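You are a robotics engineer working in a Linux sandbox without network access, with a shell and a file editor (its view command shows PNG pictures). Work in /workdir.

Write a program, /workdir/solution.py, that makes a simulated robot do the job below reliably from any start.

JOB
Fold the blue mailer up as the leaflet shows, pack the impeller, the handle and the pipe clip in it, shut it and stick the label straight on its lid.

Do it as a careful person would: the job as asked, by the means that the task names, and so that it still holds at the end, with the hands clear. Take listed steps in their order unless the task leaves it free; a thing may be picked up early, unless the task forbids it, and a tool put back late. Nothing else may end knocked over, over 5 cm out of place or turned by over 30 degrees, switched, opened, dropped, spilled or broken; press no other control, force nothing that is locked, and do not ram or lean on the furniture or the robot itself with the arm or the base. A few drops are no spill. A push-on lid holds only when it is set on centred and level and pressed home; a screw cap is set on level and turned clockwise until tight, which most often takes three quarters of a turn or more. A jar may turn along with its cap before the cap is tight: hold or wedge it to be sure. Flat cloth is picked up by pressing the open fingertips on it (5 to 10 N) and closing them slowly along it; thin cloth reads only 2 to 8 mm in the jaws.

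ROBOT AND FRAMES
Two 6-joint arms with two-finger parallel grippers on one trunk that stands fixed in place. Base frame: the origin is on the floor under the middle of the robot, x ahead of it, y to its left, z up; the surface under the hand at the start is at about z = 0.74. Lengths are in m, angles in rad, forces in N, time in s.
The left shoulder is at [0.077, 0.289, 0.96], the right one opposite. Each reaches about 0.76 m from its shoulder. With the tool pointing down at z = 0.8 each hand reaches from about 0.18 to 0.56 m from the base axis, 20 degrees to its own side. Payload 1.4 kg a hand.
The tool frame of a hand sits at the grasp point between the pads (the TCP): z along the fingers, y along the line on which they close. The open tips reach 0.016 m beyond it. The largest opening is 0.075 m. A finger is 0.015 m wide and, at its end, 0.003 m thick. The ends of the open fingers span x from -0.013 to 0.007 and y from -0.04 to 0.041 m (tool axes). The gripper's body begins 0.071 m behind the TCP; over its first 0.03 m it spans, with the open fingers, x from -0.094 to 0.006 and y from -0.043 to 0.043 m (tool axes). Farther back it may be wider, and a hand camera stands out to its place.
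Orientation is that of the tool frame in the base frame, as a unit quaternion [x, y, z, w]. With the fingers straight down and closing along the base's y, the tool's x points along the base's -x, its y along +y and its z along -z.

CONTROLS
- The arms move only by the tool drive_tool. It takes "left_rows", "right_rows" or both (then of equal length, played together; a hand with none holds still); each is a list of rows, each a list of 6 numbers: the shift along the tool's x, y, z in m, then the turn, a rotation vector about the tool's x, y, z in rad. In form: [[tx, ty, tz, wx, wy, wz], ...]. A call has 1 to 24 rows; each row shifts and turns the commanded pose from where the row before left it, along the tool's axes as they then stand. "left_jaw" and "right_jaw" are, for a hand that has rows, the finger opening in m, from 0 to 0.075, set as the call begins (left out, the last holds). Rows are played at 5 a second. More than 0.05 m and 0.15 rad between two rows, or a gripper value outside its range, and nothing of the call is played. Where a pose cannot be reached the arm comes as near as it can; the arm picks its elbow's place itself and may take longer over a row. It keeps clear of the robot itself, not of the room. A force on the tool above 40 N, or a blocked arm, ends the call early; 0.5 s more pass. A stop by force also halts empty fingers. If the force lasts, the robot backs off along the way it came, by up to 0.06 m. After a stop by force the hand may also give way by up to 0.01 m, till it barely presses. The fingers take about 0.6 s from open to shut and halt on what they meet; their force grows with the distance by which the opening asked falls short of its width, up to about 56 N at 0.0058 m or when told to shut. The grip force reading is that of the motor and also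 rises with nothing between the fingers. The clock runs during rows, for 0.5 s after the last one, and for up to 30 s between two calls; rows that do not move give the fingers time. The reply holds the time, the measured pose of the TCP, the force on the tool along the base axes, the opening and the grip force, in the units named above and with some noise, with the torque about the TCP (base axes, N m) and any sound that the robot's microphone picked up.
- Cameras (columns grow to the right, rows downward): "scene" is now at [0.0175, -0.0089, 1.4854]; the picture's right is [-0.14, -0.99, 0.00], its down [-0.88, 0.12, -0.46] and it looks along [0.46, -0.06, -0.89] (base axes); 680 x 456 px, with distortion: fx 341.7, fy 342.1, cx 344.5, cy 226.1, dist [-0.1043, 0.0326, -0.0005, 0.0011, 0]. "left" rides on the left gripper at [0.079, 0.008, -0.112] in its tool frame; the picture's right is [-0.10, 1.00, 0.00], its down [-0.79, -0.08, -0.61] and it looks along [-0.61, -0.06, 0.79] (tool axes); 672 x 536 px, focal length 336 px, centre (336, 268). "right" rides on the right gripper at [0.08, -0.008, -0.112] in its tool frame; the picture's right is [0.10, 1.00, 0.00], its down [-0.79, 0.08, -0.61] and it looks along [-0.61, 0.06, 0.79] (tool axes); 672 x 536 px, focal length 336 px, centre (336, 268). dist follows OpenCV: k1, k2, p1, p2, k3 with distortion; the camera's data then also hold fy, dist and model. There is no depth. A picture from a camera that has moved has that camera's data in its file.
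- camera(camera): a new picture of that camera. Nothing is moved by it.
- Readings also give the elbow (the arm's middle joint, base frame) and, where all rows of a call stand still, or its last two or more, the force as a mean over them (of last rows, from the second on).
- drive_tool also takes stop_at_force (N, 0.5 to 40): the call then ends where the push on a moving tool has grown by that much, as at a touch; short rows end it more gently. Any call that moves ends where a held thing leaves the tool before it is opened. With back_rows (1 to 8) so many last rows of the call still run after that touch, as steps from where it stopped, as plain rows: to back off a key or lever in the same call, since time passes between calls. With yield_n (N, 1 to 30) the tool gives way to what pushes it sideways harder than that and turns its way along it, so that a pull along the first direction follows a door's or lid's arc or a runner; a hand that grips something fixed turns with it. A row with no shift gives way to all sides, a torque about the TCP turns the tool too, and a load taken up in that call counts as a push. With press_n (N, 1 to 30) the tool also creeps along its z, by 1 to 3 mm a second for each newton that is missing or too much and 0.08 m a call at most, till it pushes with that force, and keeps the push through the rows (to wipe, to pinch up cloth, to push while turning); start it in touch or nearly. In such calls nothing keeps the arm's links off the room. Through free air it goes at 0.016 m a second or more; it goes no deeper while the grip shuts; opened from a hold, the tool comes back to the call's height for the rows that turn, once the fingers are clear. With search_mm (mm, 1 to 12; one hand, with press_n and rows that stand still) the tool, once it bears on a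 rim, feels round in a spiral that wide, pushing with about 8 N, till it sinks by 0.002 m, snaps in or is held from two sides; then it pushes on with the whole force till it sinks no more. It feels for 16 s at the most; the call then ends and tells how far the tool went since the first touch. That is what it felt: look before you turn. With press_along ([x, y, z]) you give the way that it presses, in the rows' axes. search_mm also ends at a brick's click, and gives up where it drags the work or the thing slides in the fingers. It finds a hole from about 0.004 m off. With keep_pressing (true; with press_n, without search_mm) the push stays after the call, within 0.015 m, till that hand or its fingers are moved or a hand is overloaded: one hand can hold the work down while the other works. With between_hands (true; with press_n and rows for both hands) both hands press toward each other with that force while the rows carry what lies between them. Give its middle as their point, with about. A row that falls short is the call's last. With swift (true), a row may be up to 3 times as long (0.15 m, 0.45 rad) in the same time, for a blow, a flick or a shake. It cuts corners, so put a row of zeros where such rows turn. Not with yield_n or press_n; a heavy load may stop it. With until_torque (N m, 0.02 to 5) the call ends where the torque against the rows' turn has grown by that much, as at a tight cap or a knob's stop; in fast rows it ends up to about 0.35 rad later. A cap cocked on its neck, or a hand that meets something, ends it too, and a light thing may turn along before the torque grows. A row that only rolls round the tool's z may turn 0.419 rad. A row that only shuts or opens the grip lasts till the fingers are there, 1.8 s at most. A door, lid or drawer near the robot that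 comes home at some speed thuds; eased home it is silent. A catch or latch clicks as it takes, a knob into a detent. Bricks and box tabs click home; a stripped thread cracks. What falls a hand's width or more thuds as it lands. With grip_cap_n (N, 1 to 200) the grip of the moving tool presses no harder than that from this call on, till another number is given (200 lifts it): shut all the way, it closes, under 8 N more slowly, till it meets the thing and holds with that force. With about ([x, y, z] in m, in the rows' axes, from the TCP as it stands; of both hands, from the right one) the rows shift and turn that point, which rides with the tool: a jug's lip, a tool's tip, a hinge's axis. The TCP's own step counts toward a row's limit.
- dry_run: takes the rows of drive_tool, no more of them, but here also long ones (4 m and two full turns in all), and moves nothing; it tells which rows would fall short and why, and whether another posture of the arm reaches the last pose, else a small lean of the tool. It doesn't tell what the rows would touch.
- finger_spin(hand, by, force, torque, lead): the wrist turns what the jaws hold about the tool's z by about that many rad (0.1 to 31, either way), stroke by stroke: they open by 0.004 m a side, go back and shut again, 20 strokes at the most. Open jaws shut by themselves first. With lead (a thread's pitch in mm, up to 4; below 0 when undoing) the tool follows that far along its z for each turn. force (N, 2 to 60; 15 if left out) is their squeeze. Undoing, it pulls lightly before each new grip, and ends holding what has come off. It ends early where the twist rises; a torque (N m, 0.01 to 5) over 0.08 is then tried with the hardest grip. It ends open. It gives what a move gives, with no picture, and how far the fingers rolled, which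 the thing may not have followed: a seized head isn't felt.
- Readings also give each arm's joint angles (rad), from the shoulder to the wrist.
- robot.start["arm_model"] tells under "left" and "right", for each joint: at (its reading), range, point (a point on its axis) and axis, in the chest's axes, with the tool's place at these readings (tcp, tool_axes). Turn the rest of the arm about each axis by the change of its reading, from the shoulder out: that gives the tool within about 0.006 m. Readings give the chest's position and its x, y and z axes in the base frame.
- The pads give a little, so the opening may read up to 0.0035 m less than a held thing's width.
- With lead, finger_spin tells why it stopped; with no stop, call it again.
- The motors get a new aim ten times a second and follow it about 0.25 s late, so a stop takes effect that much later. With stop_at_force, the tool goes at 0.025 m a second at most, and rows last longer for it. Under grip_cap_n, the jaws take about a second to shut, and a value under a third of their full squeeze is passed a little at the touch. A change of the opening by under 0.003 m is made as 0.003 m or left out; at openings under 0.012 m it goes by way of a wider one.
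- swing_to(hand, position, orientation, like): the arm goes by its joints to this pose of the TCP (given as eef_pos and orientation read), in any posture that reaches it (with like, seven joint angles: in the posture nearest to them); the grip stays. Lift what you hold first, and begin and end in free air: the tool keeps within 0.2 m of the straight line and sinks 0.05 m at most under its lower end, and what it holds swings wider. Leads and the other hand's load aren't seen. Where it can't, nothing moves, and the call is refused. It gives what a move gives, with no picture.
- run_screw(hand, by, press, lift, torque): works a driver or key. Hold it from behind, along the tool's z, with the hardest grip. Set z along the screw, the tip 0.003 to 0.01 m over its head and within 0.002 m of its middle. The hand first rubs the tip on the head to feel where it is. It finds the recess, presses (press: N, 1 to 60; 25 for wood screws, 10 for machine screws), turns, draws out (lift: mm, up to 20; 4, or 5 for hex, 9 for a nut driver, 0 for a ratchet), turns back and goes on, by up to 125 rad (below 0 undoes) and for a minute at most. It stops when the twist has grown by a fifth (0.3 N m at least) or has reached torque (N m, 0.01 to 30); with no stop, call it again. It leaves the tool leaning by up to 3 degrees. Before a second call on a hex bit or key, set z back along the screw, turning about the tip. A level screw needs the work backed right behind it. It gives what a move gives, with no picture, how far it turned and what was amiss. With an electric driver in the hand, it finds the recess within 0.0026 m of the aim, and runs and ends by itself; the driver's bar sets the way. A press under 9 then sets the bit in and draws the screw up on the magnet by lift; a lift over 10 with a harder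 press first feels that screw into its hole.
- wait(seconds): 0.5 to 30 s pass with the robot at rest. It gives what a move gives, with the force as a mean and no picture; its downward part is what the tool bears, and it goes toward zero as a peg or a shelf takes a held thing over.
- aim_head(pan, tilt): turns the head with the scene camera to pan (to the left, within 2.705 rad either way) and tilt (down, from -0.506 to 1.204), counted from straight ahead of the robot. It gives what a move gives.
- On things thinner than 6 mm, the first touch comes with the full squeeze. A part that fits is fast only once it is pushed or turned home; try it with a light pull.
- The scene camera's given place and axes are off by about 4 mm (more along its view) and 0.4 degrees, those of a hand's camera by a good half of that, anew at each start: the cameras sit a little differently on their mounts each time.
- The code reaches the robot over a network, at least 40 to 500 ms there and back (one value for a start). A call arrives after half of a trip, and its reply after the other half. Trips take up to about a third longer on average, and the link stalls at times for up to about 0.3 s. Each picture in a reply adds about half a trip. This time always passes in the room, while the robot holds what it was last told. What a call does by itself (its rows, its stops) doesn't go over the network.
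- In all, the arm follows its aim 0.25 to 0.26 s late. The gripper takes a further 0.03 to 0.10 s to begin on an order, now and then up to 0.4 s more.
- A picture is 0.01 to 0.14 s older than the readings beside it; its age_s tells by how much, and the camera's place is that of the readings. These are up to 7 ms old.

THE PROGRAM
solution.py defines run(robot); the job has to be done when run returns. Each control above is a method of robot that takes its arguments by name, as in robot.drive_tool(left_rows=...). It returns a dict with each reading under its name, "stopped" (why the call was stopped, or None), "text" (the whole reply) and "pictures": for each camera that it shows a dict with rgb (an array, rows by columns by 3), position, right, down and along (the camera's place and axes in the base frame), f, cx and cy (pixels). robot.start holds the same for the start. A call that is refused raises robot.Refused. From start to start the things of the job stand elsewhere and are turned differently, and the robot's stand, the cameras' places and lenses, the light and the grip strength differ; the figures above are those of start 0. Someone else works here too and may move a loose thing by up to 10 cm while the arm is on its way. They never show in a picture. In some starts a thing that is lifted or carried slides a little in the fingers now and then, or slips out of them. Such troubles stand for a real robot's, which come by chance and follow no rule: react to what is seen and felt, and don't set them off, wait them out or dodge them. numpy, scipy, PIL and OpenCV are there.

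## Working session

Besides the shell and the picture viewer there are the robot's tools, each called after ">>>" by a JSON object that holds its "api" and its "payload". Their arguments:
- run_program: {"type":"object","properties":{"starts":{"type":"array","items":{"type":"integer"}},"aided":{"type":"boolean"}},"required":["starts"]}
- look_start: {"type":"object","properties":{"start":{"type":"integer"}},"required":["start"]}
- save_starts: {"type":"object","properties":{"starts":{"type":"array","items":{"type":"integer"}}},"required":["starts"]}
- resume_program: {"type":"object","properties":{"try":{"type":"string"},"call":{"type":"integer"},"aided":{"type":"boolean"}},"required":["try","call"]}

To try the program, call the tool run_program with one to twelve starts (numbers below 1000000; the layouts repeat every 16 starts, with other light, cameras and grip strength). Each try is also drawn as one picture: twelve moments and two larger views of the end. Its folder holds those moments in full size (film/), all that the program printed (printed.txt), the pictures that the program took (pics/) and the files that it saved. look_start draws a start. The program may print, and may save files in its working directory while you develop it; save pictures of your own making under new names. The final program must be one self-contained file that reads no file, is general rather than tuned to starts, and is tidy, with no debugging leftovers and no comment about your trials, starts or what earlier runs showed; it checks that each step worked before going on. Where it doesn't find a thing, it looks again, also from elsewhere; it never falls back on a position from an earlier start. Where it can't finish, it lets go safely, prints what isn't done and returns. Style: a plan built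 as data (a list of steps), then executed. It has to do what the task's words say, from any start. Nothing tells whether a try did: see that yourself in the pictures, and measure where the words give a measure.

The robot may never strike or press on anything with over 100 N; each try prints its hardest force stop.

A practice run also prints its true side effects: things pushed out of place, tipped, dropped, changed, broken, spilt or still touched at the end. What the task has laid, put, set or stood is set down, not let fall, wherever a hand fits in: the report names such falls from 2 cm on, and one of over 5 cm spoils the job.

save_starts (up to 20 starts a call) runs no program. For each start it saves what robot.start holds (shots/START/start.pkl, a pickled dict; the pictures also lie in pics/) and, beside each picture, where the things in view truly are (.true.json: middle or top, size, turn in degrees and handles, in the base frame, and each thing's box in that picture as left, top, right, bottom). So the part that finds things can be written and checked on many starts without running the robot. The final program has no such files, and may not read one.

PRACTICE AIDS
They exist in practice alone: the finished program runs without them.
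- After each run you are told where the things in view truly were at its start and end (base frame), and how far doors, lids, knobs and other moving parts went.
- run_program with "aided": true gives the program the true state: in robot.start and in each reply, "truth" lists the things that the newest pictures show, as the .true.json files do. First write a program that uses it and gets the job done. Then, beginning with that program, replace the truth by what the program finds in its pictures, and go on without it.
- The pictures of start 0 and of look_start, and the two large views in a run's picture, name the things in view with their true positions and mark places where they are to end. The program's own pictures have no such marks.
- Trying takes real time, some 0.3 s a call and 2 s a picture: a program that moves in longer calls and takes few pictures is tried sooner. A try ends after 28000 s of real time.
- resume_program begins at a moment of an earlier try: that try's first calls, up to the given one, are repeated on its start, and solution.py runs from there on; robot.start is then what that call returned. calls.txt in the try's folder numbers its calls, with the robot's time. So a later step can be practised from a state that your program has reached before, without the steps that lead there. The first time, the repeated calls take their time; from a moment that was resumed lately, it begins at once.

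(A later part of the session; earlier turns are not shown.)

```bash
cd /workdir/src; ls; wc -l [a-z]_*.py; cat f_fold.py
```

```text
a_geom.py
b_arm.py
c_model.py
d_track.py
d_xfind.py
e_rig.py
f_fold.py
g_parts.py
g_shove.py
h_shut.py
i_label.py
j_plan.py
lg.sh
log.txt
mk.py
mock.py
rect.py
sh.py
strip.py
x
z_dev.py
    91 a_geom.py
   182 b_arm.py
    94 c_model.py
   393 d_track.py
   171 d_xfind.py
   203 e_rig.py
   547 f_fold.py
   216 g_parts.py
   186 g_shove.py
   184 h_shut.py
   191 i_label.py
   167 j_plan.py
   111 z_dev.py
  2736 total
# ---------------------------------------------------------------- folding

ELASTIC, KEPT = 13, 0.63
YIELD = {"front": 0.14, "back": 0.14, "lid": 0.13, "tuck": 0.12}


def settles(top):
    """The angle that a crease keeps after it was held at top degrees."""
    return max(0, KEPT * (top - ELASTIC))


def raised(target, mm):
    return pose(UP * mm * MM) @ target


def beside(rig, hand, target, x, y, z):
    """The target shifted along the mailer's axes, by mm, with y counted toward the hand's own side."""
    return pose(rig.along(x, SIGN[hand] * y, z) * MM) @ target


def park(rig, hand):
    """Take a hand up, and out of the head camera's way."""
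    here = rig.arms[hand].goal
    if here[2, 3] < 0.9:
        rig.move(hand, raised(here, (0.9 - here[2, 3]) / MM))
    rig.travel(hand, pose((0.3, SIGN[hand] * 0.42, 1.05), aim(hand, -20, 25)))


def is_down(rig, hand):
    return rig.where(hand)[2] < 100


def hold(rig, hand, x, y, attitude, force=24, z=3, over=None):
    """Press the card to the table. A hand that is over it already needs no new look."""
    def place(up):
        return rig.spot(hand, x, y, z + up, *attitude)

    if over is None:
        rig.move(hand, [place(125 - z), place(42)], jaw=0)
        rig.look(hand)
    else:
        rig.move(hand, place(over))
    rig.move(hand, place(7), settle=2)
    rig.move(hand, place(0), step=3, force=-4 * UP)
    rig.move(hand, place(0), force=-force * UP)
    rig.mailer.shaken(1.5, 0.5)
    rig.show("hold", hand)


def let_go(rig, hand, rise=100):
    here = rig.arms[hand].goal
    rig.move(hand, here, force=-4 * UP)
    rig.move(hand, raised(here, 12), step=4)
    rig.move(hand, raised(here, rise))
    rig.mailer.shaken(2, 0.7)


class Arc:
    """The way of a fingertip round a crease: x, y on the flat blank, off mm outside the card.

    The hand's attitude, and the fingertip's drift (mm) along x, may depend on the crease's angle."""

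    def __init__(self, rig, hand, name, x, y, off, attitude, drift=np.zeros_like):
        self.rig, self.hand, self.name, self.attitude, self.drift = rig, hand, name, attitude, drift
        self.local = np.array([x, y, -off]) * MM
        panel = PANELS[name]
        self.out = np.cross(UP, panel.axis)
        self.radius = (self.local - panel.point) @ self.out
        self.bias = np.zeros(3)

    def place(self, degrees, beyond=0):
        local = self.local + (self.out * beyond + (self.drift(degrees), 0, 0)) * MM
        point = carry(self.rig.mailer.posed(self.name, degrees), local)
        axes = aim(self.hand, *self.attitude(degrees)) if callable(self.attitude) else self.attitude
        return pose(point + self.bias, self.rig.mailer.frame[:3, :3] @ axes)

    def push(self, degrees, inward=0):
        axes = self.rig.mailer.posed(self.name, degrees)[:3, :3]
        torque = YIELD.get(self.name, 0.045) * np.clip(degrees / ELASTIC, 0, 1)
        return axes @ (UP * torque / self.radius - self.out * inward)

    def polar(self):
        """How far the fingertip is beyond its place (mm), and the crease's angle that it stands for."""
        tip = carry(inverse(self.rig.mailer.posed(self.name, 0)), self.rig.arms[self.hand].tip[:3, 3] - self.bias)
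        tip -= PANELS[self.name].point
        angle = (np.arctan2(tip[2], tip @ self.out) - np.arctan2(self.local[2], self.radius)) / DEG
        return (np.hypot(tip[2], tip @ self.out) - np.hypot(self.local[2], self.radius)) / MM, (angle + 90) % 360 - 90

    def follow(self, start, top, inward=0, stride=22):
        """Push the panel round to top degrees, making up for the arm's give on the way."""
        shift, aimed, now = np.zeros(3), start, start
        for _ in range(int((top - start) / stride) + 7):
            angles = np.linspace(aimed, min(top, now + np.clip(0.6 * (top - now), 5, stride)), 5)[1:]
            aimed = angles[-1]
            self.rig.move(self.hand, [pose(shift) @ self.place(a) for a in angles], step=6,
                          force=[self.push(a, inward) for a in angles])
            miss = (self.place(aimed) - self.rig.arms[self.hand].tip)[:3, 3]
            if inward:
                radial = self.rig.mailer.posed(self.name, aimed)[:3, :3] @ self.out
                miss -= radial * (miss @ radial)
            shift = np.clip(shift + 0.7 * miss, -0.025, 0.025)
            beyond, now = self.polar()
            self.rig.mailer.expect(self.name, now, 8)
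            if VERBOSE: self.rig.picture("scene"); self.rig.picture(self.hand); self.rig.show(f"   arc {aimed:.0f} now {now:.0f} b{beyond:.0f}", self.hand)
            if now > top - 1.5 or beyond < -12:
                break
        self.rig.show(f"  arc {aimed:.0f} now {now:.0f} b{beyond:.0f} shift{shift*1e3}", self.hand)
        return now

    def back_to(self, start, end):
        angles = np.linspace(start, end, 2 + int(abs(start - end) / 8))[1:]
        self.rig.mailer.expect(self.name, max(end, settles(start)), 8)
        self.rig.move(self.hand, [self.place(a) for a in angles], step=10)


VERBOSE = 0


def prise_wing(rig, hand, press=7):
    """Lift a lid wing by pressing on its edge, so that it stays a little off the table."""
    wing = hand + " wing"
    if rig.mailer.angle("back") > 12:
        return
    hold(rig, OTHER[hand], 140, 10, (60, 30, 0))
    arc = Arc(rig, hand, wing, 192, SIGN[hand] * 135.7, 0, aim(hand, 0, 18))
    for top in (21, 25, 30, 35):
        rig.move(hand, [raised(arc.place(0, 10), 70), raised(arc.place(0, 10), 20)], jaw=0, settle=1)
        rig.look(hand)
        rig.move(hand, raised(arc.place(0, 7), 5), settle=2)
        rig.move(hand, raised(arc.place(0, 7), -1), step=2, force=-2 * UP)
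        ramp = np.linspace(0.15, 1, 7)
        rig.move(hand, [raised(arc.place(0, 7 - 9 * k), -1) for k in ramp],
                 force=[arc.push(0, press * k) - 2 * UP for k in ramp])
        arc.bias = (rig.arms[hand].tip - arc.place(0))[:3, 3] + UP * 1.5 * MM
        rig.show("edge", hand)
        reached = arc.follow(0, top, press, 12)
        arc.bias = np.zeros(3)
        rig.wait(2)
        rig.move(hand, [arc.place(reached - 3, 16), scoop(rig, hand, 186, 152, 28, 66)], step=7, jaw=0)
        rig.mailer.shaken(2, 1)
        kept = rig.measure(wing, 8, -2, 30, hand, "scene")
        if kept is not None and kept > 4.8:
            return let_go(rig, OTHER[hand], 40)
    raise Trouble("the lid's wing doesn't come off the table")


def scoop(rig, hand, x, y, z, side):
    """The pose that has the tip of the open hand's lower pad at this place."""
    return rig.spot(hand, x, y, z, 0, 18, side) @ pose((0, -SIGN[hand] * 37.5 * MM, 0))


def lift_back(rig, hand):
    """Slide the lower finger under the wing and the lid, and lift them till the back wall keeps an angle."""
    s = SIGN[hand]
    if rig.mailer.angle("back") > 12:
        return
    hold(rig, OTHER[hand], 22, 22, (90, 12, -34), over=20)
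    rig.move(hand, scoop(rig, hand, 186, 152, 22, 66), jaw=75, settle=1)
    rig.look(hand)
    rig.move(hand, scoop(rig, hand, 186, 146, 7, 66), settle=2)
    rig.move(hand, [scoop(rig, hand, 186, y, z, 66) for y, z in ((144, 2), (120, 2))], step=4, force=-1.5 * UP)
    rig.call("camera", camera=hand); rig.show("in", hand)
    rig.move(hand, [scoop(rig, hand, 186, y, z, 67) for y, z in ((105, 6), (85, 8), (64, 9))], step=5,
             force=[rig.along(0, -s * f, 0.5) for f in (0.5, 1, 1.5)])
    rig.call("camera", camera=hand); rig.show("root", hand)
    angles = np.array([10, 20, 32, 44, 54])
    arc = [scoop(rig, hand, 56.5 + 130 * cos(a), 64, 130 * sin(a), min(84, 67 + a)) for a in angles]
    rig.move(hand, arc, step=6, force=[rig.along(-sin(a), -s * 0.5, cos(a)) * min(1.3, a / 12) for a in angles])
    rig.call("camera", camera=hand); rig.show("up", hand)
    rig.wait(3)
    rig.move(hand, [arc[2], scoop(rig, hand, 182, 70, 28, 76), scoop(rig, hand, 182, 165, 28, 72)], step=10)
    rig.mailer.shaken(3, 1.5)
    rig.mailer.expect("lid", 2, 3)
    rig.mailer.expect(hand + " wing", 8, 4)
    kept = rig.measure("back", 21, 0, 45, "scene", hand)
    if kept is None or kept < 12:
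        raise Trouble("the back wall doesn't come off the table")


def lean_of_lid(rig):
    """The angle at which the tuck flap stands from the back crease."""
    return rig.mailer.angle("back") + rig.mailer.angle("lid") * 2 / 3


def behind_lid(rig, hand, lean):
    """Put the fingertips behind the tuck flap, from the side. Returns their way round the back crease."""
    def attitude(a):
        return np.interp(a, [90, 140], [0, 12]), np.interp(a, [90, 140], [lean, 8]), np.interp(a, [90, 140], [72, 52])

    arc = Arc(rig, hand, "back", 258, SIGN[hand] * 58, 15, attitude)
    start = lean_of_lid(rig) - 2
    rig.move(hand, [beside(rig, hand, arc.place(start), -20, 110, 30), beside(rig, hand, arc.place(start), 0, 36, 16)],
             jaw=0, settle=1)
    rig.look(hand)
    start = min(start, lean_of_lid(rig) - 2)
    rig.move(hand, arc.place(start), step=10, settle=1)
    return arc, start


def leave_lid(rig, hand, arc, reached):
    """Let the back wall spring back, and see where it stays."""
    arc.back_to(reached, 72)
    rig.move(hand, [beside(rig, hand, arc.place(72), 0, 75, 30), rig.spot(hand, 30, 230, 190, 0, 10, 40)])
    rig.mailer.expect("lid", 1, 3)
    return rig.measure("back", 86, 60, 102, "scene", hand)


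def raise_back(rig, hand):
    """Push the back wall upright by the tuck flap, lay it over the base and press its crease."""
    other, s = OTHER[hand], SIGN[hand]
    if is_down(rig, other):
        arc, start = behind_lid(rig, hand, 15)
        arc.back_to(arc.follow(start, 92, stride=25), 40)
        let_go(rig, other, 50)
        hold(rig, other, 20, 148, (0, 4, 25), force=18)
        start = 40
    else:
        hold(rig, other, 20, 148, (0, 4, 25), force=18)
        arc, start = behind_lid(rig, hand, 15)
    arc.follow(start, 142, stride=25)
    way = [Arc(rig, hand, "back", x, s * y, off, aim(hand, *posture)) for x, y, off, posture in
           ((225, 52, 10, (25, 8, 40)), (185, 46, 6, (45, 10, 25)), (150, 42, 4, (65, 12, 10)), (112, 40, 3, (75, 12, 0)))]
    root = way[-1]
    rig.move(hand, [part.place(a) for part, a in zip(way, (139, 134, 129, 123))], step=10,
             force=[part.push(135, 0.5) for part in way])
    rig.call("camera", camera=hand); rig.show(f"root {root.polar()[0]:.0f} {root.polar()[1]:.0f}", hand)
    for angle in (113, 106, 100):
        if root.polar()[0] > 16:
            rig.move(hand, [root.place(angle, 15), root.place(angle)], step=10)
            rig.show(f"inward {angle} {root.polar()[0]:.0f}", hand)
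    rig.move(hand, [root.place(a) for a in (127, 137)], step=5, force=root.push(135))
    press = 3
    for _ in range(7):
        rig.move(hand, root.place(147), step=3, force=press * root.push(147) * root.radius / YIELD["back"], rest=8)
        rig.show(f"press {press:.1f} polar {root.polar()[1]:.1f}", hand)
        press = np.clip(press + 0.3 * (148 - root.polar()[1]), 2, 12)
    rig.move(hand, [part.place(125) for part in (*way[::-1], arc)], step=12)
    for side in HANDS:
        rig.mailer.expect(side + " back ear", -8, 5)
    kept = leave_lid(rig, hand, arc, 125)
    let_go(rig, other, 110)
    if kept is None or kept < 78:
        raise Trouble("the back wall doesn't stay upright")


def flatten_wing(rig, hand):
    """Pinch the wing and the lid together, so that the wing clears the side wall later on."""
    def place(out):
        grip = pose(np.array([190, SIGN[hand] * (68 + out), out / 12]) * MM, about("y", 90) @ aim(hand, 90, 55))
        return rig.mailer.poses["lid"] @ grip

    rig.move(hand, [raised(place(110), 30), place(85)], jaw=50, settle=1)
    rig.look(hand)
    rig.move(hand, place(0), step=12, settle=1)
    rig.move(hand, place(0), jaw=0, rest=8)
    rig.call("camera", camera=hand); rig.show("pinched", hand)
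    rig.move(hand, place(0), jaw=40, rest=3)
    rig.move(hand, [place(85), raised(place(120), 30)], step=15)
    rig.mailer.shaken(2, 1)
    rig.mailer.expect("back", rig.mailer.angle("back"), 4)
    rig.measure(hand + " wing", 4, -8, 20, hand, "scene")


def right_back(rig, hand):
    """Undo the lean that the back wall has taken."""
    for least in (84, 80, 76):
        if lean_of_lid(rig) >= least:
            return
        arc, start = behind_lid(rig, hand, np.interp(lean_of_lid(rig), [25, 60], [45, 25]))
        leave_lid(rig, hand, arc, arc.follow(start, 103))


def grip_place(hand, y, radius, lean):
    """The fingertips' pose on the flat front wall, for a grip from its free edge."""
    return pose(np.array([-56.5 - radius, SIGN[hand] * y, 0]) * MM, about("y", -90) @ aim(hand, 90, lean))


def swing_front(rig, hand, grip, start, end, press=3):
    """Turn the gripped front wall about its crease, the table bearing the base."""
    angles = np.linspace(start, end, 2 + int(abs(end - start) / 8))[1:]
    rig.move(hand, [rig.mailer.posed("front", a) @ grip for a in angles], force=-press * UP, step=10)
    rig.mailer.expect("front", end, 3)


def raise_front(rig, hand):
    """Rock the blank back by its lid, take the front wall out of the air and fold it on the table."""
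    other, back = OTHER[hand], rig.mailer.angle("back")
    if rig.mailer.angle("front") > 40:
        return
    lid = Arc(rig, other, "back", 222, SIGN[other] * 10, -5, lambda a: (35, 45, -20))
    grip = grip_place(hand, 45, 36, 32)
    fork = pose(rig.along(-12, 0, 15) * MM) @ rig.mailer.posed("front", 58) @ grip
    rig.move(other, [raised(lid.place(back + 24), 10), lid.place(back + 7)], settle=1)
    rig.move(hand, [pose(rig.along(-32, -SIGN[other] * 20, 50) * MM) @ fork, pose(rig.along(-32, 0, 12) * MM) @ fork], jaw=56, settle=1)
    rig.look(hand)
    rig.move(other, [lid.place(back - a, -a / 4) for a in (0, 10, 20, 30, 40)], step=7)
    rig.call("camera", camera=hand); rig.show("tipped", other)
    rig.move(hand, fork, step=8, settle=1)
    rig.call("camera", camera=hand); rig.show("fork", hand)
    rig.move(hand, fork, jaw=18)
    rig.move(other, [lid.place(back - a) for a in (30, 15, 0, -12)], step=12)
    rig.move(hand, fork, jaw=0, rest=4)
    rig.call("camera", camera=hand); rig.show("shut", hand)
    rig.move(other, rig.spot(other, 40, 210, 200, 0, 10, 30))
    rig.move(hand, rig.mailer.posed("front", 58) @ grip, force=-3 * UP, step=5)
    rig.call("camera", camera=hand); rig.show("down", hand)
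    swing_front(rig, hand, grip, 58, 102)
    rig.wait(5)
    rig.call("camera", camera="scene"); rig.show("over", hand)
    swing_front(rig, hand, grip, 102, 60, 1)
    rig.move(hand, rig.arms[hand].goal, jaw=30, rest=3)
    rig.mailer.shaken(10, 4)
    rig.mailer.expect("back", back - 16, 6)
    kept = rig.measure("front", 55, -5, 80, "scene", hand)
    if kept is None or kept < 40:
        raise Trouble("the front wall doesn't stay up")


def hold_front(rig, hand, y=25, lean=35):
    """Take the front wall by its faces and hold it upright on the table."""
    grip, start = grip_place(hand, y, 38, lean), max(58, rig.mailer.angle("front"))

    def place(back):
        return rig.mailer.posed("front", start) @ grip @ pose((0, 0, -back * MM))

    rig.move(hand, place(55), jaw=40, settle=1)
    rig.look(hand)
    rig.move(hand, place(0), step=10, settle=1)
    rig.move(hand, place(0), jaw=0, rest=4)
    if rig.arms[hand].jaw < MM:
        raise Trouble("the fingers have missed the front wall")
    swing_front(rig, hand, grip, start, max(85, start), 4)
    bear_down(rig, hand, 10)
    rig.mailer.shaken(4, 2)
    rig.look(hand)
    rig.look("scene")
    rig.mailer.ride(hand)
    rig.show("held", hand)


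def survey(rig, hand):
    """Take the hand's camera over its side of the box."""
    rig.move(hand, [rig.spot(hand, x, y, 135, 90, 12, -10) for x, y in ((-35, 165), (-8, 100))])


def fold_ear(rig, hand, wall):
    """Swing an ear into the box and on, until it rests along the side."""
    def attitude(b):
        if wall == "front":
            return np.interp(b, [0, 30], [75, 90]), 50, np.interp(b, [0, 30, 125, 150], [-12, 0, 0, 8])
        return np.interp(b, [30, 100], [0, -25]), np.interp(b, [30, 100], [7, 0]), np.interp(b, [30, 100], [54, 62])

    def drift(b):
        return np.interp(b, [-15, 45, 95, 150], [-8, 8, 12, 2]) if wall == "back" else 0

    arc = Arc(rig, hand, f"{hand} {wall} ear", -92 if wall == "front" else 76, SIGN[hand] * 122, 6, attitude, drift)
    top, kept = 148, rig.mailer.angle(arc.name)
    if arc.name in rig.mailer.settled:
        return
    rig.mailer.expect(arc.name, kept, 4)
    for attempt in range(4):
        if attempt and wall == "back":
            right_back(rig, hand)
        start = min(40, kept - 24)
        rig.move(hand, [beside(rig, hand, arc.place(start), 0, 48, up) for up in (80, 15)], jaw=0, settle=1)
        rig.look(hand)
        rig.move(hand, arc.place(start), step=10, settle=1)
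        reached = arc.follow(start, top)
        rig.wait(6)
        arc.back_to(reached, 60)
        rig.move(hand, [raised(arc.place(55, 30), 10), raised(arc.place(55, 55), 60)])
        survey(rig, hand)
        rig.mailer.shaken(2, 1)
        if wall == "back" and "back" not in rig.mailer.settled:
            rig.mailer.expect(arc.name, 70, 30)
            rig.measure("back", 72, 15, 100, hand, "scene")
        kept = rig.measure(arc.name, settles(reached), -12, 110, hand, "scene")
        if kept is None:
            kept = settles(reached) if rig.mailer.angle("back") > 62 else 50
        if kept > 80:
            return rig.mailer.settle(arc.name, kept, 3)
        top = np.clip(reached + 8, top, 160)
    raise Trouble(f"the {arc.name} springs back to {kept:.0f} degrees")


def bear_down(rig, hand, force):
    rig.move(hand, rig.arms[hand].goal, force=-force * UP)


def astride(rig, hand, y, z, jaw, side):
    """The pose that has the outer of the two fingertips at y, z beside the box."""
    place = rig.spot(hand, np.interp(z, [20, 55], [23, -4]), y, z, 0, np.interp(z, [20, 55], [46, 36]), side)
    return place @ pose((0, -SIGN[hand] * jaw / 2 * MM, 0))


WIPE = ((57, 48, 26, 4), (56, 38, 14, 4), (50, 34, 2, 4), (40, 32, 0, 3.5), (28, 30, 0, 3), (20, 30, 0, 2.5), (19, 30, 0, 2))


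def wipe_wall(rig, hand):
    """With the outer finger backing the outer wall, wipe the inner wall down and against it."""
    shift, arm = np.zeros(3), rig.arms[hand]
    for name, degrees, within in (("outer", 50, 6), ("top", 45, 15), ("inner", 35, 25)):
        rig.mailer.expect(f"{hand} {name}", degrees, within)
    for z, jaw, side, inward in WIPE:
        target = astride(rig, hand, 91, z, jaw, side)
        for again in (True, z > 45, False):
            rig.move(hand, pose(shift) @ target, step=4, swing=4, force=rig.along(0, -SIGN[hand] * inward, -inward), jaw=jaw)
            miss = (target - arm.tip)[:3, 3]
            shift = np.clip(shift + 0.6 * (miss - rig.along(0, 1, 0) * (miss @ rig.along(0, 1, 0))), -0.02, 0.02)
            rig.call("camera", camera=hand); rig.show(f"wipe {z} {jaw} {shift*1e3}", hand)
            if z == WIPE[0][0] or miss[2] > -6.5 * MM:
                break
            if not again:
                leave_wall(rig, hand)
                raise Trouble(f"the {hand} inner wall doesn't go down")


def leave_wall(rig, hand):
    rig.move(hand, astride(rig, hand, 104, 36, 50, 5), jaw=50, step=6)
    rig.move(hand, [astride(rig, hand, y, z, 75, side) for y, z, side in ((115, 56, 25), (145, 56, 50), (185, 90, 55))],
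             jaw=75, step=12)
    rig.call("camera", camera=hand); rig.show(f"left", hand)


def curl_wall(rig, hand, edge, roll):
    """Raise a side's outer wall and roll its inner wall over the ears."""
    s, other, inner = SIGN[hand], OTHER[hand], hand + " inner"
    held, frame = rig.arms[other].goal, rig.mailer.frame

    def rolled(degrees):
        return frame @ pivot(np.array([0, -s * edge * MM, 0]), (s * degrees * DEG, 0, 0)) @ inverse(frame) @ held

    def finger(total, jaw, lean, side):
        """The pose that has the inner finger on the inner wall, at total degrees from flat."""
        curl = max(0, total - 90) / 2
        point = carry(rig.mailer.posed(inner, curl, curl, min(90, total)), np.array([-4, s * 203, -3]) * MM)
        axes = rig.mailer.frame[:3, :3] @ aim(hand, 0, lean, side)
        return pose(point + axes[:, 1] * s * (jaw / 2 + 2) * MM, axes)

    if rig.mailer.angle(hand + " top") + rig.mailer.angle(inner) > 45:
        rig.move(hand, [astride(rig, hand, 185, z, 60, 52) for z in (110, 50)], jaw=60, settle=1)
        rig.look(hand)
        return rig.move(hand, [astride(rig, hand, y, z, 60, side) for y, z, side in ((140, 46, 48), (115, 54, 42), (92, 57, 36))],
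                        step=6, force=rig.along(0, -s * 1.5, -0.5))
    rig.move(hand, rig.spot(hand, 0, 250, 50, 0, 15, 64), jaw=0, settle=1)
    rig.look(hand)
    bear_down(rig, other, 3)
    rig.mailer.ride(None)
    grip = rig.arms[other].q
    rig.move(other, [rolled(roll * k / 3) for k in (1, 2, 3)], force=-2 * UP, swing=3)
    rig.call("camera", camera=hand); rig.call("camera", camera=other); rig.show(f"rolled {turn_of(rig.arms[other].tip@inverse(held))@frame[:3,:3]/DEG}", hand, other)
    rig.move(hand, rig.spot(hand, 0, 185, 46, 0, 15, 64), step=12)
    rig.call("camera", camera=hand); rig.show("under", hand)
    rig.move(other, [rolled(roll * k / 3) for k in (2, 1, 0)], force=-4 * UP, swing=3)
    rig.mailer.holder, rig.mailer.held_at = other, grip
    bear_down(rig, other, 8)
    rig.mailer.shaken(3, 1)
    rig.call("camera", camera=hand); rig.show("level", hand, other)
    rig.move(hand, [finger(a, 0, lean, side) for a, lean, side in ((35, 15, 64), (50, 20, 64), (70, 30, 60), (88, 36, 55))],
             step=9, force=rig.along(0, -s * 0.7, 0.5))
    rig.call("camera", camera=hand); rig.show("up", hand)
    rig.move(hand, finger(92, 60, 36, 52), step=10)
    rig.move(hand, finger(100, 60, 36, 52), jaw=60, step=4, rest=3)
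    rig.move(hand, [finger(130, 60, 36, 45), finger(158, 60, 36, 36)], step=6, force=rig.along(0, -s * 1.5, -1))


def lock_wall(rig, hand):
    """Pinch the inner wall to the outer one, and ease the pinch while the palm presses the ridge home."""
    arm, clicks = rig.arms[hand], rig.clicks
    for down in (20, 23, 26, 29):
        for up in (3, 4, 4):
            rig.move(hand, raised(arm.tip, up), jaw=0, grip_cap_n=32, force=rig.along(0, -SIGN[hand], 1), rest=9)
            rig.call("camera", camera=hand); rig.show(f"close", hand)
            if arm.jaw < 12 * MM:
                break
        seat = raised(arm.tip, -6)
        with suppress(Trouble):
            rig.move(hand, [seat] * 3, force=[-down * k * UP for k in (0.3, 0.7, 1)], contact=PALM, rest=4)
            rig.show(f"press {down}", hand)
            for jaw in (13, 0, 13, 0, 13):
                if rig.clicks < clicks + 2:
                    rig.move(hand, seat, force=-down * UP, contact=PALM, jaw=jaw, grip_cap_n=200 if jaw else 32, rest=6)
                    rig.call("camera", camera=hand); rig.show(f"eased {jaw}", hand)
        with suppress(Trouble):
            rig.move(hand, raised(seat, 6), jaw=20, grip_cap_n=200)
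        if rig.clicks >= clicks + 2:
            for name in ("front", "back", *(f"{hand} {name}" for name in ("outer", "top", "inner", "front ear", "back ear"))):
                rig.mailer.settle(name, 89.5, 1)
            return
    leave_wall(rig, hand)
    rig.mailer.expect(f"{hand} inner", 65, 10)
    raise Trouble(f"the tabs of the {hand} wall didn't click")


def hold_wall(rig, hand):
    """Hold the box by a locked side wall, which the fingers may be astride already, and tip it onto its floor."""
    if rig.mailer.holder == hand:
        return
    if not is_down(rig, hand):
        return grip_wall(rig, hand)
    rig.mailer.ride(None)
    rig.move(hand, pose(raised(rig.arms[hand].tip, 5)[:3, 3], astride(rig, hand, 85, 20, 0, -2)[:3, :3]), jaw=7, rest=5)
    bear_down(rig, hand, 6)
    rig.mailer.ride(hand)
    rig.show("wall held", hand)


def let_wall_go(rig, hand):
    if not is_down(rig, hand):
        return
    if rig.mailer.holder == hand:
        rig.mailer.ride(None)
    here = rig.arms[hand].tip
    rig.move(hand, here, jaw=32, rest=3)
    rig.move(hand, raised(here, 22), step=6)
    rig.move(hand, [beside(rig, hand, here, -25, 0, 66), beside(rig, hand, here, -50, 110, 120)], step=15)
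    rig.mailer.shaken(4, 2)


def let_front_go(rig, hand):
    here = rig.arms[hand].goal
    if not is_down(rig, hand):
        return
    if rig.mailer.holder == hand:
        rig.mailer.ride(None)
    rig.move(hand, here, jaw=30, rest=3)
    rig.move(hand, [here @ pose((0, 0, -0.06)), rig.spot(hand, -20, 170, 150, 80, 15, -10)])
    rig.mailer.shaken(4, 2)
    rig.mailer.expect("front", *((87, 3) if "front" in rig.mailer.settled else (55, 6)))
    rig.look(hand)
    rig.look("scene")


def carry_box(rig, hand, x, y, yaw=0):
    """Slide the held box to a place on the table."""
    rig.home, goal = (x, y, yaw), pose((x, y, TABLE), about("z", yaw))
    for _ in range(2):
        change = goal @ inverse(rig.mailer.frame)
        rig.move(hand, raised(change @ rig.arms[hand].goal, 2), step=10, swing=4, loaded=True)
        rig.move(hand, raised(rig.arms[hand].goal, -2), force=-8 * UP, loaded=True)
        rig.mailer.shaken(3, 1.5)
        rig.look("scene")
        rig.show("carried", hand)
        if rig.is_home(12, 4):
            return
    if not rig.is_home(25, 8):
        raise Trouble("the box doesn't go along with the hand")
```

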